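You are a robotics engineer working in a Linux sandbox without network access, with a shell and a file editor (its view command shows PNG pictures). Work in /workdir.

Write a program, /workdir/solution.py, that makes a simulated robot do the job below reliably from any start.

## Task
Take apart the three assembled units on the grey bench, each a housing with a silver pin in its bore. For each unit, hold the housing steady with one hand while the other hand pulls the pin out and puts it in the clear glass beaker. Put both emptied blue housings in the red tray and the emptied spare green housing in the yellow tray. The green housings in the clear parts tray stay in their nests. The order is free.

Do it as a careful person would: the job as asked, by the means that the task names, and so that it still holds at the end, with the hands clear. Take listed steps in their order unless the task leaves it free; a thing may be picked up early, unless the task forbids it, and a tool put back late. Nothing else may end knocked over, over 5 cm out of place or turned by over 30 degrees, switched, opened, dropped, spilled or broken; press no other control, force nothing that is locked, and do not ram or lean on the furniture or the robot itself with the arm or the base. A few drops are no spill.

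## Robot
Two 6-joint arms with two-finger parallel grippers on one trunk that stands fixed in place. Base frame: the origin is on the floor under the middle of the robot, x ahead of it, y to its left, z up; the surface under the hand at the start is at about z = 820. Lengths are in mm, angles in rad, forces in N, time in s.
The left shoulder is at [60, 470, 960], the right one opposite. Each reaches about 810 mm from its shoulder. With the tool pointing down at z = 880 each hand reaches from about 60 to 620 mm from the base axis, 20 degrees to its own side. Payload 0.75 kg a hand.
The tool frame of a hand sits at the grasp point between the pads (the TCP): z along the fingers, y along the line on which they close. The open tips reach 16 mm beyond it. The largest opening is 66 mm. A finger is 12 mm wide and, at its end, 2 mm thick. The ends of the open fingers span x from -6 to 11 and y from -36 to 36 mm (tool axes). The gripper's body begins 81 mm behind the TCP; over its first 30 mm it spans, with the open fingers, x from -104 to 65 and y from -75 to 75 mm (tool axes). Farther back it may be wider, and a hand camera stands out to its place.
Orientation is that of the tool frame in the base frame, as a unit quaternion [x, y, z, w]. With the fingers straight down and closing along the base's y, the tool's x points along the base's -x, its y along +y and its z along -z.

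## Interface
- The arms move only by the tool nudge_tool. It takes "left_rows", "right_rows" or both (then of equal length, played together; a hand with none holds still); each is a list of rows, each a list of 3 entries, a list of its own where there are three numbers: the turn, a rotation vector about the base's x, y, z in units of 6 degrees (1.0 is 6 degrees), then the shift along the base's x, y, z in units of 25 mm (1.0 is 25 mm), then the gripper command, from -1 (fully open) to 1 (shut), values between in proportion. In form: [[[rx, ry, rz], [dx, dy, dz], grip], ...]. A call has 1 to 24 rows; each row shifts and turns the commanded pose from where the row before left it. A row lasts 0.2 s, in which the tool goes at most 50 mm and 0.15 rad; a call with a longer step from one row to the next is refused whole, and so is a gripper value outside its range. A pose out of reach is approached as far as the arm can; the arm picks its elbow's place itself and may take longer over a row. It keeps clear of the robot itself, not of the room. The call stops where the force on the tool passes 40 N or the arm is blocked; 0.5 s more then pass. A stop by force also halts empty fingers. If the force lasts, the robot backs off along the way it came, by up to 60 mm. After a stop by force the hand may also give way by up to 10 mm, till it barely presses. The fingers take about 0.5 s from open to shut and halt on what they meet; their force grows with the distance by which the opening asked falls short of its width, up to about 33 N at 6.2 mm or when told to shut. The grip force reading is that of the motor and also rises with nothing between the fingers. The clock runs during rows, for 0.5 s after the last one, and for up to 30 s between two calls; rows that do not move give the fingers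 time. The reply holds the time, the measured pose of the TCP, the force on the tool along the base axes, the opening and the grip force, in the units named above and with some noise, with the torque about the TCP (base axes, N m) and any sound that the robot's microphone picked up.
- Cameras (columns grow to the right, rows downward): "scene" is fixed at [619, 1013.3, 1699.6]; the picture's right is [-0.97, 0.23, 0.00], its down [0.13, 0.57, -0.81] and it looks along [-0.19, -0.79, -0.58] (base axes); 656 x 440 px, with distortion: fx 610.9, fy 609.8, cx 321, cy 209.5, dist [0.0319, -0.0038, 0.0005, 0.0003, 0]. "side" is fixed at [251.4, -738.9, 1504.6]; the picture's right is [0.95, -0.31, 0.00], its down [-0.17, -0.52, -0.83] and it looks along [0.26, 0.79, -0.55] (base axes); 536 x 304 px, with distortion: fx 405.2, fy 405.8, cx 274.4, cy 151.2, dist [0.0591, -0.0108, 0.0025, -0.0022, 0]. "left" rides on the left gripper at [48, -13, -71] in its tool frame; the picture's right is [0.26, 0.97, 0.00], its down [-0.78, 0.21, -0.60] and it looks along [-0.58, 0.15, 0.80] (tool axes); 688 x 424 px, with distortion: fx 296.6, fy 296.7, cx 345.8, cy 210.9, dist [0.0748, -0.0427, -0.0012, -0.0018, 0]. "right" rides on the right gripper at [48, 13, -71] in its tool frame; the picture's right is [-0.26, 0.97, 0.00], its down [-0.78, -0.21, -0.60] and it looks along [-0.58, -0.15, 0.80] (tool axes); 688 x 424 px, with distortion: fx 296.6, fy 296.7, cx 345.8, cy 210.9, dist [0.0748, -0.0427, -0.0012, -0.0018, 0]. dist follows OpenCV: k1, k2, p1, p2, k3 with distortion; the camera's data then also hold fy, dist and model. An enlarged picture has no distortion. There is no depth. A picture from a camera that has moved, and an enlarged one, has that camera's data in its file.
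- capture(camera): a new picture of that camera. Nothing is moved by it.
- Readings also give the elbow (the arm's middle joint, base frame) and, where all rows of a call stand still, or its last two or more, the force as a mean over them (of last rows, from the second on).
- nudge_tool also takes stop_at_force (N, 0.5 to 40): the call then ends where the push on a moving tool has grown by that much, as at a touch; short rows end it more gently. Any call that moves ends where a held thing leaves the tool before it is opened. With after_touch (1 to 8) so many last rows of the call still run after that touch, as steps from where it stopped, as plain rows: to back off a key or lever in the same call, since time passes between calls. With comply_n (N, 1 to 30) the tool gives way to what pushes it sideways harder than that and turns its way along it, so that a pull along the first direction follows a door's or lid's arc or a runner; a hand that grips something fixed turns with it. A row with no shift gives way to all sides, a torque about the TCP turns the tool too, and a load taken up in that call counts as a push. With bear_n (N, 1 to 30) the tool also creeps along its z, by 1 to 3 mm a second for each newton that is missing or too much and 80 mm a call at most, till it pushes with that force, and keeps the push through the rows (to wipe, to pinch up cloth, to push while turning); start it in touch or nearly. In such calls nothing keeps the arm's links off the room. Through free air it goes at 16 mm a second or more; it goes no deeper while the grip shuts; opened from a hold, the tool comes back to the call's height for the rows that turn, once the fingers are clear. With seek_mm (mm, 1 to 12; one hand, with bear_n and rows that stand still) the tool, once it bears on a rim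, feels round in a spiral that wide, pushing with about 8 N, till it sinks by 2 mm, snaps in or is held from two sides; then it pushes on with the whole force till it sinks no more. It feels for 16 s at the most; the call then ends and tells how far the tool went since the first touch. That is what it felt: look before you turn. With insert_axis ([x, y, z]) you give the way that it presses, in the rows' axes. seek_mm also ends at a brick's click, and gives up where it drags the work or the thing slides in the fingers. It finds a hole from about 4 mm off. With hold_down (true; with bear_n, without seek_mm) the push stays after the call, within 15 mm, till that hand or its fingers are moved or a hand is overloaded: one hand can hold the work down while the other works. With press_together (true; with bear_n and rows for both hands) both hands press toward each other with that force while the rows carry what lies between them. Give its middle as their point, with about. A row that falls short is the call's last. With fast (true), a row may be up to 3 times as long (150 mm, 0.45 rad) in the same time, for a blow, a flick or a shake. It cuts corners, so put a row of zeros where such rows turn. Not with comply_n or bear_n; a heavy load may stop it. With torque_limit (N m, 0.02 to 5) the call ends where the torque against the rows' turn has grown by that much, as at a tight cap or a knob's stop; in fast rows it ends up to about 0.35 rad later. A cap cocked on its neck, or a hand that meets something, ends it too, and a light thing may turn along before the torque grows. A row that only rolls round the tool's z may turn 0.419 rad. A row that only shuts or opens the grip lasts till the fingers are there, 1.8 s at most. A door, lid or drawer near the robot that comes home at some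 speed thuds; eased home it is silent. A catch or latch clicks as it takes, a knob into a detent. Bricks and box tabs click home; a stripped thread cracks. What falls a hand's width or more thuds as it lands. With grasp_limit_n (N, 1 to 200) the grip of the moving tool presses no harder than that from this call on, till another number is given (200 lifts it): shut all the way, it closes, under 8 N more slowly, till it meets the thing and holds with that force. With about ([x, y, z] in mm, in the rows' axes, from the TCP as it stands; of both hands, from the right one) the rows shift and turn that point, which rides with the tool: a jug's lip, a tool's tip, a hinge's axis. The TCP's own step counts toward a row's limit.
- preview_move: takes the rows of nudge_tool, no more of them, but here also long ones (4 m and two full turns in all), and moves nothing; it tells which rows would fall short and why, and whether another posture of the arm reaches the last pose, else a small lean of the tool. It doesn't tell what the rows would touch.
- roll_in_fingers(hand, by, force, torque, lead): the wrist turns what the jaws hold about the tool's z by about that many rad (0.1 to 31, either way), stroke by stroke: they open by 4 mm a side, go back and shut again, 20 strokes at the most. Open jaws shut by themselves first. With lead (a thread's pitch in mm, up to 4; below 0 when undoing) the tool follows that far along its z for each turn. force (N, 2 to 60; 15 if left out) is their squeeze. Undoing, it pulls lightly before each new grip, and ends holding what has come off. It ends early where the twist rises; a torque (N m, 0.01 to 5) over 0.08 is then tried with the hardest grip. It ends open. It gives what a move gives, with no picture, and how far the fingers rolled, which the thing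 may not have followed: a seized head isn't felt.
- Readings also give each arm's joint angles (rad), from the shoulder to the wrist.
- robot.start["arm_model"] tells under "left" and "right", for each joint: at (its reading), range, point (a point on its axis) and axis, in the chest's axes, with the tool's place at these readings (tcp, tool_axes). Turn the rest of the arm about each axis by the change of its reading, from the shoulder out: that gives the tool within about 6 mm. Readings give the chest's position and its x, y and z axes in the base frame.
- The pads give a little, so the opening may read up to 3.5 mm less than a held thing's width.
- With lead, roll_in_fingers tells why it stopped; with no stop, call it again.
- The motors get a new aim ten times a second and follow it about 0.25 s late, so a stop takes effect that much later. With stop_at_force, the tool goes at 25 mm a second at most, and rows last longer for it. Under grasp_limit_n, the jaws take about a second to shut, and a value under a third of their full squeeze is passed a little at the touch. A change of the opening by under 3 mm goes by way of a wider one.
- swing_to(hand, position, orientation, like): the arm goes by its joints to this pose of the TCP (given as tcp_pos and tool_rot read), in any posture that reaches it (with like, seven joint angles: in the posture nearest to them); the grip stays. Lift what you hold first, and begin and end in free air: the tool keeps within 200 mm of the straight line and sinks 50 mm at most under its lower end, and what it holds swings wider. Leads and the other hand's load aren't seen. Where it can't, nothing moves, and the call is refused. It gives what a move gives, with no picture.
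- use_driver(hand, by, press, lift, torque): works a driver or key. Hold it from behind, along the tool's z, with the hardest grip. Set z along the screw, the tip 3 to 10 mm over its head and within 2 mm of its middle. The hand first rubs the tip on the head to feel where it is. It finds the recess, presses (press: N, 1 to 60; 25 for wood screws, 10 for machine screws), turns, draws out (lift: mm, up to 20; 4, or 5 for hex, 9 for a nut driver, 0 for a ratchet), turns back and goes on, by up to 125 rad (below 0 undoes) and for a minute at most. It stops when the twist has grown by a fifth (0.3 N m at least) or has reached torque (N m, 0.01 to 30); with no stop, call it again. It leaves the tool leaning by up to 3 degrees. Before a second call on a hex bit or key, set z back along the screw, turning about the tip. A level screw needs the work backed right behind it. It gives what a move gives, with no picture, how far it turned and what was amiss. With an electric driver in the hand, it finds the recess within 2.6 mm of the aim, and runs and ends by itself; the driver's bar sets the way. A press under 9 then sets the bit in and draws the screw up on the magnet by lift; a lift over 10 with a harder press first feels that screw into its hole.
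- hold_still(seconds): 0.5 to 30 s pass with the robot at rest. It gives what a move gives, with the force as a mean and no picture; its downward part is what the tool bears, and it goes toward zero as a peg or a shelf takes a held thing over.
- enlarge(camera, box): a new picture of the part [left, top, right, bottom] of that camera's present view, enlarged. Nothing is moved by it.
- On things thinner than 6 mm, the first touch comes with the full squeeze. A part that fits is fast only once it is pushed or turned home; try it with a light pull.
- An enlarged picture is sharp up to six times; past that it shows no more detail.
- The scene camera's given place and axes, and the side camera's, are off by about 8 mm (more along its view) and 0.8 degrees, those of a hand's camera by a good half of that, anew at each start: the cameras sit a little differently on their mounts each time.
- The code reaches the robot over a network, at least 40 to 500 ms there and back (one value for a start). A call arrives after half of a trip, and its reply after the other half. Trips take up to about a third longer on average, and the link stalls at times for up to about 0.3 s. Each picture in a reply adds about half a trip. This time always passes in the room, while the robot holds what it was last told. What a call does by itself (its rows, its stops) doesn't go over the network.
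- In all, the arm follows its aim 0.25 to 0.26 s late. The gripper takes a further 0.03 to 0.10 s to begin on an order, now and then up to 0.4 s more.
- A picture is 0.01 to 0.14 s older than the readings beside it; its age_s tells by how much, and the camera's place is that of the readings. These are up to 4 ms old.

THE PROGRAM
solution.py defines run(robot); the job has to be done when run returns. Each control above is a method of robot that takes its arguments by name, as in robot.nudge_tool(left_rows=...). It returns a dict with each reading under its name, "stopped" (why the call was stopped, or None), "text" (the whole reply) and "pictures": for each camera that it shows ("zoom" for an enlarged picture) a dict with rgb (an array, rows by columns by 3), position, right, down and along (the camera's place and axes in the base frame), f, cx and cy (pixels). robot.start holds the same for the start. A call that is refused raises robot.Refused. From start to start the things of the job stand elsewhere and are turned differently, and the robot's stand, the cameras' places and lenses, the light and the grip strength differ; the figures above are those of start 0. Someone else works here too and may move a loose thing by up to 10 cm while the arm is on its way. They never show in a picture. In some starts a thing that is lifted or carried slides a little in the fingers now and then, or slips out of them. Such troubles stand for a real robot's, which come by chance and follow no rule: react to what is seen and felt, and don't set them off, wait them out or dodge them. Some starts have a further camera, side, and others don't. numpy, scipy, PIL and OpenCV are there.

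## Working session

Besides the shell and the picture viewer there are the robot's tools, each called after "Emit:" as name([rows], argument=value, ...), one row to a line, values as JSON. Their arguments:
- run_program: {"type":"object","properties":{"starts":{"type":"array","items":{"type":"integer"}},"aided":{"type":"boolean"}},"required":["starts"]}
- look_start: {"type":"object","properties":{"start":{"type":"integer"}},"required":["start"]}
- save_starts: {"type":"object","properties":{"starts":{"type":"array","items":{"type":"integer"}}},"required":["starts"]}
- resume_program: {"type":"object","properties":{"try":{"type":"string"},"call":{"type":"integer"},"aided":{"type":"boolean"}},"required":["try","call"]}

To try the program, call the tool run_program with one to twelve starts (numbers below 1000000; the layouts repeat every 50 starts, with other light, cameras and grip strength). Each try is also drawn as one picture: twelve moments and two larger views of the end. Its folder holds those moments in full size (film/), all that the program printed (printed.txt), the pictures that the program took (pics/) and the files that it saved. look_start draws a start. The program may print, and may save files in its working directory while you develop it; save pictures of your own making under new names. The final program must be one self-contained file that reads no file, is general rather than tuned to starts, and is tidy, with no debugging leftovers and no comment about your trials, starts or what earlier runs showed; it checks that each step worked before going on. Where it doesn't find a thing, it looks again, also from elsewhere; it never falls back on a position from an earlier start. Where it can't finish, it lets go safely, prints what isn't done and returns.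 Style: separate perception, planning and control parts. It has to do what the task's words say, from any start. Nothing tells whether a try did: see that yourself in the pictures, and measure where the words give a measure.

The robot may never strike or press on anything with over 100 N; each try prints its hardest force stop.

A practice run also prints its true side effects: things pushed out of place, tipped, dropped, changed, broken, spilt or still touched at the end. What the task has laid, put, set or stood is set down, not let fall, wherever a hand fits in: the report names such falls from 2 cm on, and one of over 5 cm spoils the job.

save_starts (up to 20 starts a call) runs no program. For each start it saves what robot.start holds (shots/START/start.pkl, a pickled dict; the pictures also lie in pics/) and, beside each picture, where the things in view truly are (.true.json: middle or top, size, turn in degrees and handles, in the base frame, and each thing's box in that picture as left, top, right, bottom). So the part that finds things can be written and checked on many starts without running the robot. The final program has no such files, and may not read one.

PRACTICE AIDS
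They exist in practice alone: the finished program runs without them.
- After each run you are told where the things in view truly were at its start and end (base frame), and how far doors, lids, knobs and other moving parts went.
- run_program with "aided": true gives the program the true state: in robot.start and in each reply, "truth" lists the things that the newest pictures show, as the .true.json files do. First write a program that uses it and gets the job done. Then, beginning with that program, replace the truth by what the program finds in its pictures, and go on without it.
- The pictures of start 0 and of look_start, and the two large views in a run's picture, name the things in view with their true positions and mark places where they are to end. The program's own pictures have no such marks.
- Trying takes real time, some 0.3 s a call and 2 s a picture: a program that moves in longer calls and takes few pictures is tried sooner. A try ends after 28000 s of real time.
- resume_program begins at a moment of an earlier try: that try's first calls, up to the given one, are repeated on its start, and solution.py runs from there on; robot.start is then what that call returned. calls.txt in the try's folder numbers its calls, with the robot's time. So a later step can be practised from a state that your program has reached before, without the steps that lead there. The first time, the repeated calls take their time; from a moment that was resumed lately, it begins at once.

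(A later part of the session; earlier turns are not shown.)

```bash
cd /workdir; cat src/d_world.py
```

```text
# ======================================================================================
# Perception: the scene and the robot's own errors, estimated together
# ======================================================================================

FIXED_CAMERA_DOUBT = np.array([0.8] * 3 + [10.0] * 3)
JOINT_DOUBT = np.array([1.0, 1.0, 1.3, 3.0, 2.5, 3.0])
STAND_DOUBT = np.array([3.0] * 3)
SLACK_DOUBT = np.array([0.3] * 3 + [1.2] * 3)
ANYWHERE = np.array([0.3, 0.3, 60.0, 100.0, 100.0, 0.7])
NUDGED = np.array([1.0, 1.0, 3.0, 3.0, 3.0, 1.2])
JOLTED = np.array([0.0, 0.0, 0.0, 8.0, 8.0, 0.0])
SHAPE_DOUBT = {"housing": np.array([0.4] * 3 + [0.3] * 3), "beaker": np.array([0.5] * 3 + [0.8] * 3),
               "tray": np.array([0.5] * 3 + [1.5] * 3)}


class FixedCamera:
    def __init__(self, picture):
        self.errors = np.zeros(6)
        self.overview = View(picture, self)

    @staticmethod
    def viewpoint(view, errors):
        return view.stated.varied(errors)


class Arm:
    """An arm as it truly is. Its errors are six joint offsets, a shift of its stand, and a slack
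    at the tool that holds only near the present posture."""

    def __init__(self, name, shoulder):
        self.name, self.side = name, SIDES[name]
        self.linkage = Linkage(shoulder)
        self.errors = np.zeros(15)
        self.posture = None  # as read
        self.mount = None  # the camera in the tool frame
        self.opening = FULL_OPENING
        self.load = None

    def pose_at(self, posture, errors=None):
        errors = self.errors if errors is None else errors
        return self.linkage.tool(posture + errors[:6]).shifted(errors[6:9]).varied(errors[9:])

    def posture_for(self, pose):
        return self.linkage.posture(pose.varied(-self.errors[9:]).shifted(-self.errors[6:9])) - self.errors[:6]

    @property
    def pose(self):
        return self.pose_at(self.posture)

    def viewpoint(self, view, errors):
        return self.pose_at(view.posture, errors) @ self.mount

    def hide_fingers(self, view):
        """The fingers mirror the colours round them, so their dark tone alone does not mark them."""
        view.hide(view.covered_by([self.mount.local(part + [0, sign * self.opening / 2, 0])
                                   for sign in (-1, 1) for part in finger_parts(sign)]))

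    def hide_load(self, view):
        mask = view.covered_by([self.mount.local(self.load.grip.place(part)) for part in self.load.parts])
        view.hide(ndimage.binary_dilation(mask, iterations=4))


class Thing:
    """A housing or tray, named by its colour, or the beaker."""

    def __init__(self, kind, pose):
        self.kind, self.base, self.errors = kind, pose, np.zeros(6)
        self.sort = "housing" if kind in TRAY_FOR else "beaker" if kind == "beaker" else "tray"
        self.with_pin = kind in TRAY_FOR
        self.carried = False
        self.seen_in = None  # the last view that agreed with it
        self.measured_in = None  # the last one that showed enough to measure it

    def __str__(self):
        return self.kind if self.kind == self.sort else f"{self.kind} {self.sort}"

    @property
    def pose(self):
        return self.base.varied(self.errors)

    @property
    def footing(self):
        """Its pose without the estimate's tilt."""
        pose = self.pose
        return standing(*pose.p[:2], pose.yaw, pose.p[2])

    @property
    def parts(self):
        if self.sort == "beaker":
            return [cylinder(BEAKER_RIM, 0, BEAKER_HEIGHT)]
        return SOLIDS[self.kind] + [PIN_SOLID[self.kind]] if self.with_pin else SOLIDS[self.kind]

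    @property
    def occluder(self):
        return PIN_SOLID[self.kind] if self.with_pin else None

    def holds(self, points):
        """Whether points lie well within this tray."""
        return rectangle_gap(self.footing.local(points), TRAY_WIDTH, TRAY_LENGTH, 12) < -15

    def covers(self, view, points, margin):
        """Which of a view's flattened points lie within a margin (mm) of this thing's outline."""
        corners = view.pose.local(self.pose.place(np.vstack(SOLIDS[self.kind])))
        corners = corners[corners[:, 2] > NEAREST]
        if len(corners) < 30:
            return np.zeros(len(points), bool)
        return outside_by(silhouette(corners), points) < margin / corners[:, 2].mean()


@dataclass(eq=False)
class Load:
    """What a hand carries, at `grip` in its tool frame: a housing, or else the pin of one of this colour."""
    colour: str
    grip: Pose
    housing: Thing = None
    blocked: tuple = ()  # the bearings in the beaker at which it has not gone down

    @property
    def parts(self):
        return SOLIDS[self.colour] if self.housing else [PIN_SOLID[self.colour]]

    @property
    def width(self):
        return 2 * (BOSS_RADIUS[self.colour] if self.housing else PIN_RADIUS)


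@dataclass(eq=False)
class Pin:
    """A pin that is neither in a bore nor in a hand. While in the beaker, its lie is given from its foot."""
    colour: str
    lie: np.ndarray
    located: bool = False  # whether its place has been confirmed since it left the hand

    @property
    def size(self):
        return PIN_LENGTH[self.colour]

    @property
    def footing(self):
        """The place on the bench below its middle, turned along it if it has toppled."""
        return standing(*self.lie[:2], bearing(self.lie[3:]) if abs(self.lie[5]) < 0.9 else 0.0)

    def pose(self, end=1):
        """The frame at one of its ends whose z runs along it and whose y is level."""
        axis = end * self.lie[3:]
        axes = turn([0, 0, bearing(axis)]) @ turn([0, np.degrees(np.arccos(np.clip(axis[2], -1, 1))), 0])
        return Pose(self.lie[:3] - self.size / 2 * axis, axes)


class Estimator:
    """A Kalman filter over the errors of cameras, arms and things."""

    def __init__(self):
        self.slots = {}
        self.covariance = np.zeros((0, 0))

    def enrol(self, owner, spread):
        self.slots[owner] = len(self.covariance) + np.arange(len(spread))
        self.covariance = np.pad(self.covariance, (0, len(spread)))
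        self.loosen(owner, spread)

    def loosen(self, owner, spread, keep=1.0):
        """Keep only a share of what is known of an owner's errors, and add this spread."""
        slot, keep = self.slots[owner], keep * np.ones(len(spread))
        owner.errors *= keep
        self.covariance[slot] *= keep[:, None]
        self.covariance[:, slot] *= keep
        self.covariance[slot, slot] += np.square(spread)

    def linked(self, view, thing):
        """The slots and errors that bear on a view of a thing, and the relative pose they give."""
        camera, split = view.camera, len(view.camera.errors)

        def relative(errors):
            return camera.viewpoint(view, errors[:split]).inverse() @ thing.base.varied(errors[split:])

        return np.r_[self.slots[camera], self.slots[thing]], np.r_[camera.errors, thing.errors], relative

    def doubt(self, view, thing):
        """The spread of a thing's turn and shift as it should appear in a view."""
        slots, errors, relative = self.linked(view, thing)
        camera, expected = view.pose, thing.pose
        _, jacobian = slopes(lambda x: expected.change_to(camera @ relative(x)), errors)
        return np.sqrt(np.diag(jacobian @ self.covariance[np.ix_(slots, slots)] @ jacobian.T))

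    def update(self, thing, sighting, gate=25.0):
        """Take a sighting in, unless it contradicts what is known."""
        slots, prior, relative = self.linked(sighting.view, thing)
        weights, offset = sighting.as_measurement()
        shape = weights * SHAPE_DOUBT[thing.sort]
        errors = prior
        for _ in range(3):
            misfit, jacobian = slopes(
                lambda x: weights @ sighting.pose.change_to(sighting.camera @ relative(x)) + offset, errors)
            surprise = jacobian @ (errors - prior) - misfit
            cross = self.covariance[:, slots] @ jacobian.T
            trust = np.linalg.inv(jacobian @ cross[slots] + shape @ shape.T + np.eye(6))
            change = cross @ trust @ surprise
            errors = prior + change[slots]
        if surprise @ trust @ surprise > gate:
            return False
        for owner, slot in self.slots.items():
            owner.errors += change[slot]
        self.covariance -= cross @ trust @ cross.T
        thing.seen_in = thing.measured_in = sighting.view
        return True


class World:
    """What is known of the robot and of the things of the job."""

    def __init__(self, start):
        self.estimator = Estimator()
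        self.things = []
        self.dropped, self.strays = [], []  # the pins in the beaker, and those that fell elsewhere
        self.row = None  # the middle of the units as they stood at first
        self.cameras = {name: FixedCamera(picture) for name, picture in start["pictures"].items()
                        if name not in SIDES}
        self.arms = {name: Arm(name, np.add(start["chest position"], start["arm_model"][name]["point"][1]))
                     for name in SIDES}
        for camera in self.cameras.values():
            self.estimator.enrol(camera, FIXED_CAMERA_DOUBT)
        for arm in self.arms.values():
            self.estimator.enrol(arm, np.r_[JOINT_DOUBT, STAND_DOUBT, SLACK_DOUBT])

    def all_of(self, *kinds):
        return [thing for thing in self.things if thing.kind in kinds]

    def the(self, kind):
        if not self.all_of(kind):
            raise Setback(f"the {Thing(kind, None)} was not found")
        return self.all_of(kind)[0]

    def missing(self):
        """The kinds of which too few have been found."""
        return [kind for kind, count in {**HOW_MANY, "beaker": 1}.items() if len(self.all_of(kind)) < count]

    def waiting(self):
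        """The housings that are neither in a hand nor done with."""
        return [housing for housing in self.all_of(*TRAY_FOR) if not housing.carried and (
            housing.with_pin or not any(tray.holds(housing.pose.p) for tray in self.all_of(TRAY_FOR[housing.kind])))]

    def floor(self, points):
        """The level of the bench or of a tray's floor under these points."""
        return BENCH + TRAY_FLOOR * sum(tray.holds(points) for tray in self.all_of(*TRAY_FOR.values()))

    def other(self, arm):
        return next(other for other in self.arms.values() if other is not arm)

    def add(self, kind, pose):
        thing = Thing(kind, pose)
        self.things.append(thing)
        self.estimator.enrol(thing, ANYWHERE)
        return thing

    def put(self, thing, pose, spread):
        thing.base = pose
        self.estimator.loosen(thing, spread, keep=0.0)

    def unload(self, arm):
        """Note where a hand's load has gone, whether it was let go or slipped out."""
        load, arm.load = arm.load, None
        pose, half = arm.pose @ load.grip, PIN_LENGTH[load.colour] / 2
        if load.housing:
            self.put(load.housing, standing(*pose.p[:2], pose.yaw, self.floor(pose.p)), NUDGED)
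            load.housing.carried, load.housing.seen_in = False, None
            return
        beaker = self.the("beaker")
        offset = (pose.p - beaker.pose.p)[:2]
        if length(offset) < AT_WALL + 6:
            offset *= AT_WALL / max(AT_WALL, length(offset))
            self.dropped.append(Pin(load.colour, np.r_[offset, BEAKER_FLOOR + half, UP]))
            self.estimator.loosen(beaker, JOLTED)
        else:
            self.strays.append(Pin(load.colour, np.r_[pose.p[:2], BENCH + half, UP]))

    def arm_moved(self, arm, posture):
        """The slack measured in one posture fades with the distance from it."""
        if arm.posture is not None:
            change = arm.linkage.tool(arm.posture).change_to(arm.linkage.tool(posture))
            keep = np.exp(-length(change[:3]) / 60 - length(change[3:]) / 400)
            self.estimator.loosen(arm, np.r_[np.zeros(9), SLACK_DOUBT * np.sqrt(1 - keep ** 2)],
                                  np.r_[np.ones(9), np.full(6, keep)])
        arm.posture = posture

    def observe(self, view):
        """Follow the things that a view shows, also those that are new or have been moved."""
        if view.camera in self.arms.values() and view.camera.load:
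            view.camera.hide_load(view)
        blobs = {colour: find_blobs(view, colour) for colour in HOW_MANY}
        for colour in HOW_MANY:
            for thing in self.all_of(colour):
                if not thing.carried:
                    self.follow(view, thing, blobs[colour])
        for colour in HOW_MANY:
            for blob in sorted(blobs[colour], key=lambda blob: -blob.area):
                self.identify(view, blob, colour)
        for beaker in self.all_of("beaker"):
            self.follow_beaker(view, beaker)

    def follow(self, view, thing, blobs):
        """Fit a thing where it is expected; the blobs that it explains are taken off the list."""
        doubt = self.estimator.doubt(view, thing)
        error = 2 * length(doubt[3:]) + 1
        own = [blob for blob in blobs if thing.covers(view, view.flatten(blob.middle), error)[0]]
        if not own:
            return
        edge = np.vstack([blob.edge for blob in own])
        for twin in self.all_of(thing.kind):  # the blobs of two like things may run together
            if twin is not thing and not twin.carried:
                edge = edge[~twin.covers(view, edge, error)]
        if len(edge) < 24:
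            return
        sighting = Sighting(view, SOLIDS[thing.kind], edge, thing.pose, thing.occluder, GRAIN[thing.sort])
        sighting.refine(2 * doubt + 0.3, (error, error / 3, 0))
        if sighting.spill > 0.15:
            return
        if sighting.agreement > 0.35 and sighting.coverage > 0.2 and self.estimator.update(thing, sighting):
            thing.seen_in = view
        elif np.mean(Sighting(view, SOLIDS[thing.kind], edge, thing.pose).gaps() > error) < 0.03:
            thing.seen_in = view
        else:
            return
        blobs[:] = [blob for blob in blobs if blob not in own]

    def identify(self, view, blob, colour):
        """Take an unexplained blob for a thing that has been moved, or for one not seen before."""
        place = view.on_level(blob.middle, BENCH + 10)
        is_housing = colour in TRAY_FOR
        full = FLANGE_LENGTH * FLANGE_WIDTH if is_housing else TRAY_WIDTH * TRAY_LENGTH
        if not in_work_area(place) or not 0.1 < blob.area / view.scale_at(place) ** 2 / full < 2.6:
            return
        unseen = [thing for thing in self.all_of(colour) if thing.seen_in is not view and not thing.carried]
        thing = min(unseen, key=lambda thing: length(thing.pose.p - place), default=None)
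        is_new = len(self.all_of(colour)) < HOW_MANY[colour] and not (is_housing and place[0] > TWO_HANDED_REACH)
        if thing is None or length(thing.pose.p - place) > (65 if is_new else 150):
            if not is_new:
                return
            thing = None
        occluder = thing.occluder if thing else PIN_SOLID.get(colour)
        spread = 2 * self.estimator.doubt(view, thing) + 0.5 if thing else np.array([2, 2, 0, 0, 0, 15.0])
        sighting = fit_blob(view, blob, colour, occluder, spread)
        if not sighting.convincing:
            return
        thing = thing or self.add(colour, standing(*sighting.pose.p[:2], sighting.pose.yaw))
        if abs(wrap(sighting.pose.yaw - thing.pose.yaw)) > 90:
            sighting.pose = sighting.pose @ standing(0, 0, 180, 0)
        self.accept(thing, sighting)

    def accept(self, thing, sighting):
        """Take in a trusted sighting; if it contradicts what is known, the thing has been moved."""
        if not self.estimator.update(thing, sighting):
            old, new = thing.footing, standing(*sighting.pose.p[:2], sighting.pose.yaw, thing.pose.p[2])
            for housing in self.all_of(*TRAY_FOR):
                if TRAY_FOR[housing.kind] == thing.kind and thing.holds(housing.pose.p):
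                    self.put(housing, new @ old.inverse() @ housing.footing, 3 * NUDGED)
            self.put(thing, new, ANYWHERE)
            self.estimator.update(thing, sighting, gate=60.0)

    def follow_beaker(self, view, beaker):
        """Fit the rim where it is expected; the sighting, if it was taken in."""
        doubt = self.estimator.doubt(view, beaker)
        reach = min(20, 2.5 * length(doubt[3:]) + 3)
        sighting = sight_rim(view, beaker.pose, reach, np.r_[2 * doubt[:2] + 0.3, 1e-3, 2 * doubt[3:] + 2])
        if sighting and not self.estimator.update(beaker, sighting) and sighting.coverage > 0.7:
            self.estimator.loosen(beaker, JOLTED)
            if view.camera in self.arms.values():
                self.estimator.loosen(view.camera, np.r_[np.zeros(9), 2 * SLACK_DOUBT])
            self.estimator.update(beaker, sighting)
        return sighting if beaker.measured_in is view else None

    def find_beaker(self, views):
        """Search the whole bench; views from several sides leave no room for a false match."""
        place, vote = best_rim_place(views, *WORK_AREA)
        if vote < 0.2:
            return
        beaker = (self.all_of("beaker") or [self.add("beaker", place)])[0]
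        self.put(beaker, place, np.array([0.3, 0.3, 1e-3, 5, 5, 0.7]))
        for view in views:
            self.follow_beaker(view, beaker)

    def follow_dropped(self, rims):
        """Find how the pins lie in the beaker, the clearest first, from close sightings of its rim."""
        maps = [EdgeMap(rim.view, rim.pose.place(BEAKER_HEIGHT * UP) - BEAKER_HEIGHT * UP) for rim in rims]
        settled = []
        for edges in maps:
            edges.explain(RIM, 4.5, filled=False)
        while len(settled) < len(self.dropped):
            groups = [[pin for pin in self.dropped if pin.colour == colour and pin not in settled]
                      for colour in TRAY_FOR]
            _, evidence, lie, group = max((fit_in_beaker(maps, group, settled, len(self.dropped) == 1) + (group,)
                                           for group in groups if group), key=lambda fit: fit[0])
            pin = min(group, key=lambda pin: length(pin.lie[:3] - lie[:3]))
            if evidence > FAINT_PIN:
                pin.lie, pin.located = lie, True
            settled.append(pin)
            for edges in maps:
                edges.explain(pin.pose().place(PIN_SOLID[pin.colour]))

    def fit_stray(self, pin, views, middle, reach, opaque=("housing", "beaker")):
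        """The evidence for a pin within reach of a point of the bench, and the lie that it would have."""
        maps = [EdgeMap(view, middle) for view in views]
        known = [(thing.pose.place(part), thing.sort in opaque)
                 for thing in self.things if not thing.carried for part in thing.parts]
        known += [(other.pose().place(PIN_SOLID[other.colour]), True) for other in self.strays
                  if other.located and other is not pin]
        for edges, (points, filled) in itertools.product(maps, known):
            edges.explain(points - middle, filled=filled)
        _, evidence, lie = fit_on_bench(maps, pin.size, reach, lambda points: self.floor(middle + points) - BENCH)
        return evidence, np.r_[middle + lie[:3], np.copysign(1, lie[3:] @ pin.lie[3:]) * lie[3:]]


def in_work_area(point):
    return all(low < value < high for value, (low, high) in zip(point, WORK_AREA))
```

```bash
cd /workdir; sed -n 1,330p src/e_plan.py
```

```text
# ======================================================================================
# Planning: room to move
# ======================================================================================

LOWEST_JOINTS = np.array([-170.0, -90.0, 14.0, -168.0, 8.0, -172.0])
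HIGHEST_JOINTS = np.array([170.0, 80.5, 163.0, 168.0, 124.0, 172.0])
BASE_PLATE_EDGE = (188.0, 843.0)  # x and z of the front of the plate on which the arms stand
CLUTTER_HEIGHT = 68.0  # of the switch boxes and plugs that stand beside the trays
BARE_AHEAD, BARE_ASIDE = 125.0, 255.0  # how far from the units' middle the bench is free of them
EXTENT = {"blue": (29, 24, 57), "green": (29, 24, 48), "beaker": (40, 40, 95),
          "red": (63, 95, 35), "yellow": (63, 95, 35)}
TRAVEL_GAP = 22.0


def skin(corners, spacing):
    """Points spread over the surface of a convex part."""
    points = []
    for first, second, third in corners[ConvexHull(corners).simplices]:
        count = int(max(length(second - first), length(third - first), length(third - second)) / spacing * 1.5) + 1
        points += [first + (i * (second - first) + j * (third - first)) / count
                   for i in range(count + 1) for j in range(count + 1 - i)]
    points = np.vstack([corners, points])
    return points[np.unique(np.round(points / spacing), axis=0, return_index=True)[1]]


@functools.lru_cache(maxsize=None)
def hand_skin(side):
    """Surface points of a shut hand in the tool frame, and which way each moves as it opens."""
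    parts = [(skin(part, 9.0), 0) for part in body_parts(side)]
    parts += [(skin(part, spacing), sign)
              for sign in (-1, 1) for part, spacing in zip(finger_parts(sign), (3.5, 8.0))]
    return (np.vstack([points for points, _ in parts]),
            np.concatenate([np.full(len(points), sign) for points, sign in parts]))


def hand_points(arm, opening):
    points, signs = hand_skin(arm.side)
    return points + np.outer(signs, [0, opening / 2, 0])


FOREARM_SKIN = np.vstack([circle(30.0, z, 10) for z in np.arange(0, FOREARM + 30, 20)])
HOUSING_SKIN = {colour: np.vstack([skin(part, 6.0) for part in SOLIDS[colour]]) for colour in TRAY_FOR}
PIN_SKIN = {colour: skin(PIN_SOLID[colour], 6.0) for colour in TRAY_FOR}


def load_skin(load):
    return load.grip.place((HOUSING_SKIN if load.housing else PIN_SKIN)[load.colour])


def arm_cloud(arm, posture, opening):
    """The hand and forearm, ready for distance queries."""
    forearm = arm.linkage.forearm(posture + arm.errors[:6]).place(FOREARM_SKIN)
    return cKDTree(np.vstack([arm.pose_at(posture).place(hand_points(arm, opening)), forearm]))


def thing_gap(thing, points):
    """The least distance of points, given in a thing's frame, from its walls and top."""
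    def prism(sideways, top):
        above = points[:, 2] - top
        return (np.hypot(np.maximum(sideways, 0), np.maximum(above, 0))
                + np.minimum(np.maximum(sideways, above), 0)).min()

    radius = np.hypot(points[:, 0], points[:, 1])
    if thing.kind == "beaker":
        return prism(np.maximum(BEAKER_BORE - radius, radius - BEAKER_SPOUT), BEAKER_HEIGHT + 1)
    if thing.kind not in TRAY_FOR:
        inset = TRAY_TAPER * np.clip(1 - points[:, 2] / TRAY_HEIGHT, 0, 1) + 1
        return prism(np.abs(rectangle_gap(points, TRAY_WIDTH, TRAY_LENGTH, 12) + inset) - 1.5, TRAY_HEIGHT)
    return min(prism(rectangle_gap(points, FLANGE_LENGTH, FLANGE_WIDTH, 8), FLANGE_HEIGHT),
               prism(radius - BOSS_RADIUS[thing.kind], BOSS_HEIGHT[thing.kind]),
               prism(radius - PIN_RADIUS, PIN_LENGTH[thing.kind] * thing.with_pin))


def allowed(posture, spare=4.0):
    return bool(np.all(posture > LOWEST_JOINTS + spare) and np.all(posture < HIGHEST_JOINTS - spare / 2))


def strain(posture):
    """Grows as the elbow or the wrist comes close to straight, where the arm is hard to steer."""
    return max(0, 40 - posture[2]) / 10 + max(0, 34 - posture[2]) / 2 + max(0, 28 - posture[4]) / 10 + abs(posture[3]) / 200


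def straight(arm, poses, step=12.0):
    """The postures that take the fingertips along straight lines from the first pose to the last."""
    postures = []
    for start, end in zip(poses, poses[1:]):
        tips = start.place(TIPS)
        shift, rotation = end.place(TIPS) - tips, turn_between(start.R, end.R)
        count = int(max(length(shift), 3 * length(rotation)) / step) + 1
        postures += [arm.posture_for(start.turned(share * rotation, tips).shifted(share * shift))
                     for share in np.arange(1, count + 1) / count]
    return postures


class Room:
    """The space that one arm has among the things and, if asked, beside the other arm."""

    def __init__(self, world, arm, without=(), beside_other=False):
        self.arm, self.row = arm, world.row
        self.things = [(thing, thing.footing) for thing in world.things
                       if thing not in without and not thing.carried]
        self.trays = [tray.footing for tray in world.all_of(*TRAY_FOR.values())]
        other = world.other(arm)
        self.partner = arm_cloud(other, other.posture, other.opening) if beside_other else None

    def gap(self, pose, opening, load=None, airborne=False):
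        """The hand's clearance, up to 30. Unless airborne, its fingertips and load may be on the bench."""
        own = hand_points(self.arm, opening)
        points = pose.place(own if load is None else np.vstack([own, load]))
        heights = points[:, 2] if airborne else points[:len(own)][own[:, 2] < -25, 2]
        gaps = [30.0, heights.min() - BENCH, (points[:, ::2] - BASE_PLATE_EDGE).max(1).min()]
        if self.partner is not None:
            gaps.append(self.partner.query(points, distance_upper_bound=30)[0].min())
        low = points[points[:, 2] < BENCH + BEAKER_HEIGHT + 30]
        for thing, footing in self.things:
            local = footing.local(low)
            close = (np.abs(local) < np.add(EXTENT[thing.kind], 30)).all(1)
            if close.any():
                gaps.append(thing_gap(thing, local[close]))
        return min(min(gaps), self.clutter_gap(low))

    def clutter_gap(self, points):
        """Away from the units and outside the trays, the bench is not known to be bare."""
        if self.row is not None:
            ahead, aside = (points[:, :2] - self.row).T
            points = points[(ahead > BARE_AHEAD) & (np.abs(aside) > BARE_ASIDE)]
        for tray in self.trays if len(points) else ():
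            points = points[rectangle_gap(tray.local(points), TRAY_WIDTH, TRAY_LENGTH, 12) > 15]
        return points[:, 2].min(initial=np.inf) - BENCH - CLUTTER_HEIGHT

    def admits(self, pose):
        """Whether the hand, as it is now, can wait in this pose."""
        load = self.arm.load and load_skin(self.arm.load)
        return self.effort([pose]) < np.inf and self.gap(pose, self.arm.opening, load, airborne=True) > 12

    def effort(self, poses):
        """The arm's strain in these poses; infinite if one of them is out of reach."""
        postures = [self.arm.posture_for(pose) for pose in poses]
        return max(map(strain, postures)) if all(map(allowed, postures)) else np.inf

    def cost(self, poses, opening, least, load=None):
        """The strain and risk of a straight path; infinite if out of reach or with less than the least gap."""
        if self.effort(poses) == np.inf or self.gap(poses[-1], opening, load) < least:
            return np.inf
        postures = [self.arm.posture_for(poses[0])] + straight(self.arm, poses, 20.0)
        if not all(map(allowed, postures)) or np.abs(np.diff(postures, axis=0)).max() > 35:
            return np.inf
        narrowest = np.inf
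        for posture in postures[::-1]:
            narrowest = min(narrowest, self.gap(self.arm.pose_at(posture), opening, load))
            if narrowest < least:
                return np.inf
        return max(map(strain, postures)) + max(0, least + 8 - narrowest) / 4


def parked(world, arm):
    """A posture in which the arm is in nobody's way; a load stays above the bench, in case it slips."""
    if arm.load:
        place = np.r_[world.row + [0, 250 * arm.side], BENCH + 150]
        return arm.posture_for(hand_pose(place, bearing(place - arm.linkage.shoulder), 15))
    return np.array([-55.0 * arm.side, -20.0, 108.0, 0.0, 85.0, 0.0])


def route(world, arm, goal):
    """Postures that take the arm through free air to a goal posture."""
    room = Room(world, arm, beside_other=True)
    load = load_skin(arm.load) if arm.load else None

    def gap(posture):
        return room.gap(arm.pose_at(posture), arm.opening, load, airborne=True)

    def between(start, end):
        points = [arm.pose_at(posture).p for posture in np.linspace(start, end, 6)]
        distance = np.linalg.norm(np.diff(points, axis=0), axis=1).sum()
        return list(np.linspace(start, end, int(max(distance / 28, np.abs(end - start).max() / 5)) + 2)[1:])

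    def raised(posture, angle):
        return [posture - [0, angle, 0, 0, 0, 0]] if angle else []

    needed = min(TRAVEL_GAP, gap(arm.posture) - 2, gap(goal) - 2)
    best = (-np.inf, None)
    for detour in ([], [parked(world, arm)]):
        for first, last in ((0, 0), (0, 8), (8, 0), (8, 8), (16, 16), (26, 26)):
            stops = [arm.posture] + raised(arm.posture, first) + detour + raised(goal, last) + [goal]
            postures = [posture for pair in zip(stops, stops[1:]) for posture in between(*pair)]
            narrowest = min(map(gap, postures))
            if narrowest >= needed:
                return postures
            best = max(best, (narrowest, postures), key=lambda option: option[0])
    if best[0] < min(6.0, needed - 4):
        raise Setback(f"the {arm.name} arm has no free way")
    return best[1]


# ======================================================================================
# Planning: grips and placements
# ======================================================================================

FLANGE_GRIP, FLANGE_TILT = 15.5, 46.0  # how far before the bore the holder's fingertips stay; its lean
PIN_GRIP, FETCH_GRIP = 9.0, 15.0  # how far from its end a pin is gripped in its bore, and on the bench
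PIN_TILTS = (42, 47, 52, 57, 62)  # a steeper hand would meet the holder
PIN_OPENING, BOSS_OPENING, RELEASE_OPENING = 46.0, 58.0, 29.5
PULL = 20.0  # how far a pin's foot is lifted above the bore or the rim: it may have slid in the fingers
PIN_LEAN, WALL_PUSH = 7.0, 1.5  # of a pin as it is let go at the beaker's wall


@dataclass(eq=False)
class Reach:
    """An arm's way to a thing: tool poses in the frame of the thing's footing. The hand looks from the
    first stop, works at the last, and leaves by way of the exits."""
    arm: Arm
    stops: list
    opening: float
    cost: float
    exits: tuple = ()


def cheapest(options, work_out):
    """The cheapest result of work_out(*details) over (bound, *details); no result costs less than its bound."""
    best = None
    for bound, *details in sorted(options, key=lambda option: option[0]):
        if bound == np.inf or (best and bound > best.cost - 0.15):
            break
        result = work_out(*details)
        if result and result.cost < (best.cost if best else np.inf):
            best = result
    return best


def hand_pose(point, heading, tilt, at=PADS, roll=0):
    """The tool with its point `at` on a world point and its fingers leaning toward a heading."""
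    axes = turn([0, 0, heading]) @ turn([0, 180 - tilt, 0]) @ turn([0, 0, roll])
    return Pose(point - axes @ at, axes)


def holding_upright(grip, point, heading):
    """The tool that faces a heading and has what it holds at `grip` upright on a point."""
    held = grip.inverse()
    return standing(*point[:2], heading - bearing(held.R[:, 2]), point[2]) @ held


def headings(arm, point, widest, step):
    """Headings round the one straight away from the shoulder."""
    return bearing(point - arm.linkage.shoulder) + np.arange(-widest, widest + 1, step)


def approach(room, footing, grasp, opening, extra=0.0, least=6.0):
    """A reach that ends in a grasp pose and starts where the hand's camera shows the thing."""
    ahead, standoff = grasp.R[:, 2], max(0, grasp.place(TIPS)[2] - footing.p[2] - 10)
    near = grasp.shifted(12 * UP - 22 * ahead)
    cost = room.cost([near, grasp], opening, least)

    def work_out(hover, effort):
        if room.cost([hover, near], opening, least + 3) < np.inf:
            stops = [footing.inverse() @ pose for pose in (hover, near, grasp)]
            return Reach(room.arm, stops, opening, effort + extra)
        return None

    options = []
    for rank, (lean, back, up) in enumerate(((16, 70, 25), (8, 80, 22), (16, 40, 65), (0, 85, 15), (6, 20, 80))):
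        hover = grasp.turned(lean * grasp.R[:, 1], grasp.place(TIPS)).shifted(up * UP - (back + standoff) * ahead)
        effort = max(cost, room.effort([hover])) + 0.3 * rank
        options.append((effort + extra, hover, effort))
    return cheapest(options, work_out)


def lookouts(world, arm, tool, point):
    """Poses, turned much like this one, in which the camera shows a point clear of the fingers and load."""
    room, row = Room(world, arm, beside_other=True), -0.46 if arm.load else -0.34
    too_flat = max(0, np.degrees(np.arccos(np.clip(-tool.R[2, 2], -1, 1))) - 55)
    tool = tool.turned(too_flat * along(bearing(tool.R[:, 2]) + 90), point)

    def lookout(across, lean):
        leaning, ray = tool.turned(lean * tool.R[:, 1], point), np.array([across * arm.side, row, 1.0])
        return leaning.shifted(point - (leaning @ arm.mount).place(180 * ray / length(ray)))

    choices = ((lookout(across, lean) for lean in (12, 6, 0, -6)) for across in (-0.3, 0.53))
    return [pose for poses in choices for pose in itertools.islice(filter(room.admits, poses), 1)]


def in_line_with(footing, hand):
    """A housing's footing once the fingers have turned its flange square to them."""
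    return standing(*footing.p[:2], footing.yaw + wrap(bearing(hand.R[:, 2]) - footing.yaw, 180), footing.p[2])


def plan_hold(world, arm, unit, footing):
    """The way to pinch one end of the flange, which leaves the pin free for the other hand."""
    room = Room(world, arm, [unit])
    options = []
    for end, skew in itertools.product((0, 180), (0, -7, 7, -13, 13)):
        heading = footing.yaw + end + skew
        if abs(wrap(heading + 90 * arm.side)) < 75:
            tips = footing.p - FLANGE_GRIP * along(heading) + (FLANGE_HEIGHT + 3.5) * UP
            grasp = hand_pose(tips, heading, FLANGE_TILT, TIPS)
            options.append((room.effort([grasp]) + (skew / 10) ** 2, grasp, (skew / 10) ** 2))
    return cheapest(options, lambda grasp, extra: approach(room, footing, grasp, FULL_OPENING, extra))


def plan_pull(world, arm, unit, footing, hold, tilt_costs):
    """The way to grip the pin near its top and lift it clear of the bore, beside the holder."""
    room = Room(world, arm, [unit])
    holder = arm_cloud(hold.arm, hold.arm.posture_for(footing @ hold.stops[-1]), FLANGE_WIDTH)
    footing = in_line_with(footing, footing @ hold.stops[-1])
    hand = hand_points(arm, PIN_OPENING)
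    point = footing.p + (PIN_LENGTH[unit.kind] - PIN_GRIP) * UP

    def crowding(poses):
        gap = min(holder.query(pose.place(hand), distance_upper_bound=21)[0].min() for pose in poses)
        return max(0, 20 - gap) / 3 if gap > 11 else np.inf

    def work_out(grasp, exits, tilt):
        leaving = room.cost([grasp] + exits, 2 * PIN_RADIUS, 6.0, grasp.local(footing.place(PIN_SKIN[unit.kind])))
        reach = approach(room, footing, grasp, PIN_OPENING) if leaving < np.inf else None
        if reach:
            reach.cost = (max(reach.cost, leaving) + tilt_costs[tilt]
                          + crowding([footing @ pose for pose in reach.stops] + exits))
            reach.exits = [footing.inverse() @ pose for pose in exits]
        return reach

    options = []
    for tilt, heading in itertools.product(tilt_costs, headings(arm, point, 48, 12)):
        grasp = hand_pose(point, heading, tilt)
        lifted = grasp.shifted((BOSS_HEIGHT[unit.kind] + PULL) * UP)
        exits = [lifted, lifted.shifted(35 * UP - 30 * along(heading))]
        effort = room.effort([grasp] + exits)
        if effort < np.inf:
            options.append((effort + tilt_costs[tilt] + crowding([grasp]), grasp, exits, tilt))
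    return cheapest(options, work_out)
```

```bash
cd /workdir; sed -n 331,580p src/e_plan.py
```

```text
def landing_levels(pins, spot, margins):
    """How high a pin would land on some others at this bearing, were it thicker by each margin."""
    points = np.vstack([np.zeros((0, 3))] + [pin.pose().place(PIN_SKIN[pin.colour]) for pin in pins])
    gaps = np.linalg.norm((points - AT_WALL * along(spot))[:, :2], axis=1) - PIN_RADIUS
    return np.array([points[gaps < margin, 2].max(initial=BEAKER_FLOOR) for margin in margins])


def drop_spots(pins, blocked=()):
    """Bearings along the beaker's wall, each with a cost for how high this pin and the next may land."""
    def likely_level(spot, others):
        return landing_levels(others, spot, (-1, 1, 3, 5, 7)).mean()

    spots = range(0, 360, 10)
    levels = {spot: likely_level(spot, pins) for spot in spots if all(abs(wrap(spot - bad)) > 25 for bad in blocked)}
    if len(pins) == 1:
        for spot, level in levels.items():
            landed = Pin("blue", np.r_[AT_WALL * along(spot) + (level + PIN_LENGTH["blue"] / 2) * UP, UP])
            levels[spot] += min(likely_level(last, pins + [landed]) for last in spots[::2])
    costs = {}
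    for spot in sorted(levels, key=levels.get):
        if len(costs) < 6 and all(abs(wrap(spot - other)) > (15 if pins else 55) for other in costs):
            costs[spot] = (levels[spot] - min(levels.values())) / 4
    return costs


def plan_drop(world, arm, colour, grip, spots, beside_other=False):
    """The way that lowers a pin, held at `grip` in the tool frame, deepest into the beaker.

    The pin leans inward as it is let go, so that it lands on its inner edge and rocks toward the wall.
    """
    beaker = world.the("beaker")
    centre = standing(*beaker.pose.p[:2])
    room = Room(world, arm, [beaker], beside_other)
    pin = grip.place(PIN_SKIN[colour])
    fingers = hand_points(arm, RELEASE_OPENING)
    fingers = fingers[fingers[:, 2] > -60]
    summit, = landing_levels(world.dropped, 0, [np.inf])
    aside = np.interp(summit, (65, 90), (3, AT_WALL - 2))  # over the rim; a high pile is passed at the wall

    def on_spot(spot, heading):
        foot = centre.p + AT_WALL * along(spot)
        return holding_upright(grip, foot, heading).turned(PIN_LEAN * along(spot - 90), foot)

    def over_rim(spot, heading, lean):
        upright = holding_upright(grip, centre.p + (BEAKER_HEIGHT + PULL) * UP + aside * along(spot), heading)
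        return upright.turned(lean * along(heading - 90), upright.place(PADS))

    def work_out(spot, heading, foot, lean, extra):
        above, down = over_rim(spot, heading, lean), on_spot(spot, heading).shifted(foot * UP)
        stops = [above.shifted(5 * UP - 60 * along(heading)), above, down.shifted(max(8, 70 - foot) * UP),
                 down.shifted(WALL_PUSH * along(spot))]
        cost = room.cost(stops, RELEASE_OPENING, 10.0, pin) + extra
        return Reach(arm, [centre.inverse() @ pose for pose in stops], RELEASE_OPENING, cost)

    options = []
    for spot, heading in itertools.product(spots, headings(arm, centre.p, 48, 12)):
        effort = room.effort([on_spot(spot, heading).shifted(70 * UP)])
        if effort == np.inf:
            continue
        points, foot = centre.local(on_spot(spot, heading).place(fingers)), 80.0
        pile, = landing_levels(world.dropped, spot, [-1])
        while foot > pile + 5 and thing_gap(beaker, points + (foot - 2) * UP) > 1.5:
            foot -= 2
        for lean in (0, 6, 12):
            extra = spots[spot] + foot / 5 + lean / 8
            options.append((max(effort, room.effort([over_rim(spot, heading, lean)])) + extra,
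                            spot, heading, foot, lean, extra))
    return cheapest(options, work_out)


def plan_fetch(world, pin):
    """The grip on a stray pin from which it can be put in the beaker, or else at least be put aside."""
    spots = drop_spots(world.dropped)

    def own_grasp(depth, heading, tilt, roll):
        return hand_pose((pin.size - depth) * UP, heading, tilt, roll=roll)

    @functools.lru_cache(maxsize=None)
    def dropping_cost(arm, depth, tilt, roll):
        dropping = plan_drop(world, arm, pin.colour, own_grasp(depth, 0, tilt, roll).inverse(), spots)
        return dropping.cost if dropping else 60.0 - depth

    def work_out(room, grasp, extra):
        return (approach(room, pin.footing, grasp, PIN_OPENING, extra, 4.0)
                or approach(room, pin.footing, grasp, PIN_OPENING - 12, extra + 6, 1.0))

    options = []
    for room, end, depth, heading, tilt, roll in itertools.product(
            [Room(world, arm) for arm in world.arms.values()], (1, -1), (FETCH_GRIP, pin.size / 2),
            range(0, 360, 15), (42, 52, 62, 72, 82, 90), (0, 180)):
        grasp = pin.pose(end) @ own_grasp(depth, heading, tilt, roll)
        if abs(grasp.R[2, 1]) < 0.27 and grasp.R[2, 2] < -0.4 and room.effort([grasp]) < np.inf:
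            extra = dropping_cost(room.arm, depth, tilt, roll) + roll / 90 + 20 * abs(grasp.R[2, 1])
            options.append((room.effort([grasp]) + extra, room, grasp, extra))
    return cheapest(options, work_out)


def boss_grasps(arm, housing, tilts):
    point = housing.footing.p + (FLANGE_HEIGHT + 10) * UP
    return [(hand_pose(point, heading, tilt), tilt) for tilt in tilts for heading in headings(arm, point, 60, 20)]


@dataclass(eq=False)
class Parting:
    """How a unit is taken apart; if there is a slide, it first takes the unit to the footing."""
    unit: Thing
    footing: Pose
    hold: Reach
    pull: Reach
    cost: float
    slide: Reach = None


class PartingPlanner:
    """Chooses the next unit, which hand holds it and which pulls, and where to slide it if need be."""

    def __init__(self, world):
        self.world, spots = world, drop_spots(world.dropped)
        self.units = [unit for unit in world.all_of(*TRAY_FOR) if unit.with_pin]
        self.tilt_costs = {}
        for colour, arm in itertools.product({unit.kind for unit in self.units}, world.arms.values()):
            drops = {tilt: plan_drop(world, arm, colour,
                                     hand_pose((PIN_LENGTH[colour] - PIN_GRIP) * UP, 0, tilt).inverse(),
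                                     spots) for tilt in PIN_TILTS}
            risk = 5.0 if colour == "green" and not world.dropped else 0.0  # the short pin topples when alone
            self.tilt_costs[colour, arm] = {tilt: drop.cost + risk for tilt, drop in drops.items() if drop}

    def next(self):
        in_place = cheapest([(0, unit, unit.footing) for unit in self.units], self.at)
        if in_place and in_place.cost < self.least_cost(in_place.unit) + 7:
            return in_place
        return min(filter(None, (in_place, self.after_slide())), key=lambda parting: parting.cost, default=None)

    def least_cost(self, unit):
        return min((cost for arm in self.world.arms.values() for cost in self.tilt_costs[unit.kind, arm].values()),
                   default=np.inf)

    def at(self, unit, footing):
        def with_puller(puller):
            hold = plan_hold(self.world, self.world.other(puller), unit, footing)
            pull = hold and plan_pull(self.world, puller, unit, footing, hold, self.tilt_costs[unit.kind, puller])
            return pull and Parting(unit, footing, hold, pull, hold.cost + pull.cost)

        return cheapest([(min(self.tilt_costs[unit.kind, arm].values(), default=np.inf), arm)
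                         for arm in self.world.arms.values()], with_puller)

    def after_slide(self):
        def work_out(unit, goal, effort):
            parting = self.at(unit, goal) if self.free_to_slide(unit, goal) else None
            if parting:
                parting.slide, parting.cost = self.slide_grip(unit, goal), parting.cost + effort
            return parting if parting and parting.slide else None

        options = []
        for unit in self.units:
            start, square = unit.footing, wrap(90 - unit.footing.yaw, 180)
            for dx, dy, twist in itertools.product((0, -22, -44, 30), (0, -35, 35, -70, 70, -120, 120, -180, 180),
                                                   (square, square - 25, square + 25)):
                effort = 2 + length([dx, dy, twist]) / 40
                if start.p[0] + dx > self.world.row[0] - 50:
                    goal = standing(start.p[0] + dx, start.p[1] + dy, start.yaw + twist)
                    options.append((self.least_cost(unit) + 2.5 + effort, unit, goal, effort))
        return cheapest(options, work_out)

    def free_to_slide(self, unit, goal):
        change = unit.footing.change_to(goal)
        points = np.vstack([unit.footing.varied(share * change).place(HOUSING_SKIN[unit.kind][::3])
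                            for share in np.linspace(0.2, 1, 9)])
        return all(thing_gap(thing, thing.footing.local(points)) > 10
                   for thing in self.world.things if thing is not unit)

    def slide_grip(self, unit, goal):
        start = unit.footing

        def work_out(room, grasp):
            reach = approach(room, start, grasp, BOSS_OPENING)
            if reach:
                reach.cost += room.cost([grasp] + [goal @ pose for pose in reach.stops[::-1]], BOSS_OPENING, 6.0)
            return reach

        rooms = [Room(self.world, arm, [unit]) for arm in self.world.arms.values()]
        return cheapest([(room.effort([grasp]) + room.effort([goal @ start.inverse() @ grasp]), room, grasp)
                         for room in rooms for grasp, _ in boss_grasps(room.arm, unit, (15, 30))], work_out)


def plan_set_down(world, arm, housing, grip):
    """The way that sets a housing, held at `grip` in the tool frame, on the floor of its tray."""
    tray = world.the(TRAY_FOR[housing.kind])
    footing = tray.footing
    room = Room(world, arm, [housing])
    load, opening = grip.place(HOUSING_SKIN[housing.kind]), 2 * BOSS_RADIUS[housing.kind] + 12
    more_to_come = any(not tray.holds(other.pose.p) for other in world.all_of(housing.kind) if other is not housing)

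    def work_out(stops):
        return Reach(arm, [footing.inverse() @ pose for pose in stops], opening, room.cost(stops, opening, 5.0, load))

    options = []
    for x, y in itertools.product((0, -12, 12, -21, 21), (-46, 46) if more_to_come else (0, -25, 25, -48, 48)):
        spot = footing.place([x, y, TRAY_FLOOR])
        for heading in headings(arm, spot, 60, 20):
            down = holding_upright(grip, spot, heading)
            stops = [down.shifted((TRAY_HEIGHT + 35) * UP - 25 * along(heading)), down.shifted((TRAY_HEIGHT + 12) * UP), down]
            options.append((room.effort(stops), stops))
    return cheapest(options, work_out)


def plan_pick_up(world, housing):
    """The grip on an empty housing's boss from which its tray can be reached best."""
    tray = world.the(TRAY_FOR[housing.kind])
    for arm in sorted(world.arms.values(), key=lambda arm: length(tray.pose.p - arm.linkage.shoulder)):
        room = Room(world, arm, [housing])

        @functools.lru_cache(maxsize=None)
        def placing_cost(tilt):
            placing = plan_set_down(world, arm, housing, hand_pose((FLANGE_HEIGHT + 10) * UP, 0, tilt).inverse())
            return placing.cost if placing else np.inf

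        def work_out(grasp):
            pick = approach(room, housing.footing, grasp, BOSS_OPENING)
            placing = pick and plan_set_down(world, arm, housing, pick.stops[-1].inverse())
            return placing and Reach(arm, pick.stops, pick.opening, pick.cost + placing.cost)

        best = cheapest([(room.effort([grasp]) + placing_cost(tilt) + 0.3, grasp)
                         for grasp, tilt in boss_grasps(arm, housing, (12, 22, 31, 39, 45))], work_out)
        if best:
            return best
    return None


def plan_put_aside(world, arm, load):
    """The way that stands a hand's load on a bare place of the bench; a pin may also be laid there."""
    room, rests = Room(world, arm, beside_other=True), [load.grip]
    if not load.housing:
        facing_hand = load.grip @ standing(0, 0, bearing(-load.grip.R[2]), PIN_LENGTH[load.colour] / 2)
        rests.append(facing_hand @ Pose(np.array([-PIN_RADIUS, 0, 0]), turn([0, 90, 0])))

    def work_out(stops, extra):
        return Reach(arm, stops, FULL_OPENING, room.cost(stops, FULL_OPENING, 10.0, load_skin(load)) + extra)

    options = []
    for rest, ahead, aside, heading in itertools.product(rests, (0, -40), range(-200, 201, 40), range(0, 360, 20)):
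        down = holding_upright(rest, np.r_[world.row + [ahead, aside], BENCH], heading)
        stops, extra = [down.shifted(70 * UP), down], 3.0 * rests.index(rest)
        options.append((room.effort(stops) + extra, stops, extra))
    return cheapest(options, work_out)
```

```bash
cd /workdir; cat src/f_drive.py
```

```text
# ======================================================================================
# Control: single motions
# ======================================================================================

ROW_SHIFT, ROW_TURN, ROWS_PER_CALL = 25.0, 6.0, 24  # a row's units, and the most rows in a call
LONGEST_SHIFT, LONGEST_TURN = 45.0, 7.5
STRETCHED = 35.0  # with the elbow bent less than this, friction alone can read as a stopping force
MOST_TRIM = 0.5  # of a joint's aim; it bounds the push of a hand that is blocked


def give(arm, posture):
    """How far weight takes each joint past its aim, and the play that friction leaves it either way."""
    levers = arm.linkage.levers(posture)
    return (np.array([0, 2.3, 1.0, 5.8, 3.3, 0]) * levers,
            np.array([0.19, 0.59, 0.31, 0.21, 0.28, 0.28]) + np.array([0, 1.06, 0.56, 0, 0, 0]) * np.abs(levers))


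def resting_aim(arm):
    """The commanded pose that just bears the arm's weight where it is."""
    return arm.linkage.tool(arm.posture - give(arm, arm.posture)[0])


def grips(arm, width):
    """Whether the fingers rest on something this wide; their pads give a little."""
    return width - 4.5 < arm.opening < width + 3


class Driver:
    """Moves the arms and takes pictures, and keeps the world up to date with both."""

    def __init__(self, robot, world):
        self.robot, self.world = robot, world
        self.read(robot.start)
        self.grip, self.shut, self.aim, self.trim, self.trail, self.stated_mount = {}, {}, {}, {}, {}, {}
        for name, arm in world.arms.items():
            self.grip[arm], self.shut[arm] = -1.0, False
            self.aim[arm] = resting_aim(arm)  # the commanded pose
            self.trim[arm] = np.zeros(6)  # what the joints have lately needed beyond their give
            self.trail[arm] = []  # the poses by which the hand came in among the things
            camera = View(robot.start["pictures"][name], arm).stated
            arm.mount = self.stated_mount[arm] = arm.pose.inverse() @ camera

    def read(self, reply):
        for name, arm in self.world.arms.items():
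            tool = Pose(np.array(reply[name + "_tcp_pos"], float),
                        Rotation.from_quat(reply[name + "_tool_rot"]).as_matrix())
            self.world.arm_moved(arm, arm.linkage.posture(tool))
            arm.opening = reply[name + "_grip_width"]
        return reply

    def send(self, arm, aims, restarts=2):
        """Take the arm's aim through these poses, and make sure that the hand keeps its load."""
        steps = []
        for start, end in zip([self.aim[arm]] + aims, aims):
            change = start.change_to(end)
            parts = int(max(length(change[:3]) / LONGEST_TURN, length(change[3:]) / LONGEST_SHIFT)) + 1
            steps += [change / parts] * parts
        for first in range(0, len(steps), ROWS_PER_CALL):
            batch = steps[first:first + ROWS_PER_CALL]
            rows = [[(step[:3] / ROW_TURN).tolist(), (step[3:] / ROW_SHIFT).tolist(), self.grip[arm]]
                    for step in batch]
            try:
                reply = self.read(self.robot.nudge_tool(**{arm.name + "_rows": rows}))
            except self.robot.Refused as refusal:
                raise Setback(f"the {arm.name} arm refused a move: {refusal}") from refusal
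            self.aim[arm], stopped = functools.reduce(Pose.varied, batch, self.aim[arm]), reply["stopped"] or ""
            if stopped:
                self.aim[arm], self.trim[arm] = resting_aim(arm), np.zeros(6)
            if arm.load and ("left the tool" in stopped or not grips(arm, arm.load.width)):
                self.world.unload(arm)
                raise Setback(f"the {arm.name} hand lost its load")
            if "force" in stopped and restarts and arm.posture[2] < STRETCHED:
                reached = np.argmin([length(aim.p - self.aim[arm].p) for aim in aims])
                self.send(arm, aims[reached:], restarts - 1)
                return
            if stopped:
                raise Setback(f"the {arm.name} arm was {stopped}")

    def play(self, arm, postures):
        """Pass through postures, taking up each joint's play where it changes direction."""
        previous, (sag, play) = arm.posture, give(arm, arm.posture)
        lead = np.clip(arm.linkage.posture(self.aim[arm]) + sag - self.trim[arm] - previous, -play, play)
        self.trim[arm] *= np.exp(-np.abs(postures[-1] - previous).max() / 40)
        aims = []
        for posture in postures:
            sag, play = give(arm, posture)
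            lead = np.clip(lead + 15 * (posture - previous), -play, play)
            aims.append(arm.linkage.tool(posture - sag + self.trim[arm] + lead))
            previous = posture
        self.send(arm, aims)

    def fly(self, arm, postures):
        """Move through free air, where any miss shows that the aim is not quite where it is reckoned."""
        self.play(arm, postures)
        miss = arm.linkage.tool(postures[-1]).change_to(arm.linkage.tool(arm.posture))
        self.aim[arm] = self.aim[arm].varied(miss * (0.3 if length(miss[3:]) < 6 else 0.8))

    def go(self, arm, pose, within=None, step=12.0, tries=5):
        """Move the tool along a straight line, then close the gap that friction has left.

        Returns what remains of the gap at the fingertips.
        """
        for _ in range(1 + tries if within else 1):
            postures = straight(arm, [arm.pose, pose], step)
            if not all(allowed(posture, spare=0) for posture in postures):
                raise Setback(f"the {arm.name} arm cannot follow its path")
            self.play(arm, postures)
            self.trim[arm] = np.clip(self.trim[arm] + (postures[-1] - arm.posture) / 2, -MOST_TRIM, MOST_TRIM)
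            miss = length(arm.pose.place(TIPS) - pose.place(TIPS))
            if within and miss < within and length(turn_between(arm.pose.R, pose.R)) < within:
                break
        return miss

    def advance(self, arm, pose, within, step=8.0):
        """Go in among the things, and remember the way back."""
        self.trail[arm].append(arm.pose)
        if self.go(arm, pose, within, step) > within + 4:
            raise Setback(f"the {arm.name} hand did not get to its place")

    def lower(self, arm, pose):
        """Go down in short stages, so as not to press on what is in the way; return the height that is left."""
        start = arm.pose
        self.trail[arm].append(start)
        change = start.change_to(pose)
        stages = int(length(change[3:]) / 7) + 1
        for share in np.arange(1, stages + 1) / stages:
            stop = start.varied(share * change)
            self.go(arm, stop, within=3.0 if share < 1 else 2.0, step=7.0, tries=1)
            if arm.pose.place(TIPS)[2] > stop.place(TIPS)[2] + 3.5:
                height = arm.pose.place(TIPS)[2] - pose.place(TIPS)[2]
                self.relax(arm, 0.7)
                return height
        return 0.0

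    def retreat(self, arm):
        while self.trail[arm]:
            self.go(arm, self.trail[arm].pop(), within=6.0, step=10.0, tries=3)

    def relax(self, arm, share=1.0):
        """Give up a share of the push on what the hand touches."""
        self.trim[arm] *= 1 - share
        self.send(arm, [self.aim[arm].varied(share * self.aim[arm].change_to(resting_aim(arm)))])

    def touch_down(self, arm, depth):
        """Rest the hand lightly on what is less than this depth below."""
        goal = arm.pose.shifted(-depth * UP)
        for share in (0.7, 0.4, 0.2):
            self.go(arm, goal, step=4.0)
            touch = arm.pose.place(TIPS)[2]
            self.relax(arm, share)
            if arm.pose.place(TIPS)[2] < min(touch + 1, goal.place(TIPS)[2] + 0.8 * depth):
                return

    def aim_opening(self, arm, opening, shut=False):
        """Set the opening that the fingers take during the next move."""
        self.grip[arm], self.shut[arm] = 1 - 2 * opening / FULL_OPENING, shut

    def set_opening(self, arm, opening, shut=False):
        """Open or shut the fingers; return the width at which they came to rest."""
        self.aim_opening(arm, opening, shut)
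        self.send(arm, [self.aim[arm]])
        return arm.opening

    def picture(self, name):
        """A new view from a hand's camera or a fixed one."""
        picture = self.robot.capture(camera=name)["pictures"][name]
        if name not in SIDES:
            return View(picture, self.world.cameras[name])
        arm = self.world.arms[name]
        view = View(picture, arm)
        view.posture = arm.linkage.posture(view.stated @ self.stated_mount[arm].inverse())
        self.world.arm_moved(arm, view.posture)
        arm.hide_fingers(view)
        return view

    def close_up(self, name, point, reach):
        """An enlarged view from a fixed camera of what lies within reach of a point."""
        camera = self.world.cameras[name]
        size = camera.overview.size
        half = size / size[1] * min(reach * camera.overview.scale_at(point), size[1] / 2)
        middle = np.clip(camera.overview.pixels(point), half, size - half)
        corners = [int(value) for value in np.r_[middle - half, middle + half]]
        return View(self.robot.enlarge(camera=name, box=corners)["pictures"]["zoom"], camera)

    def look(self, name):
        view = self.picture(name)
        self.world.observe(view)
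        return view
```

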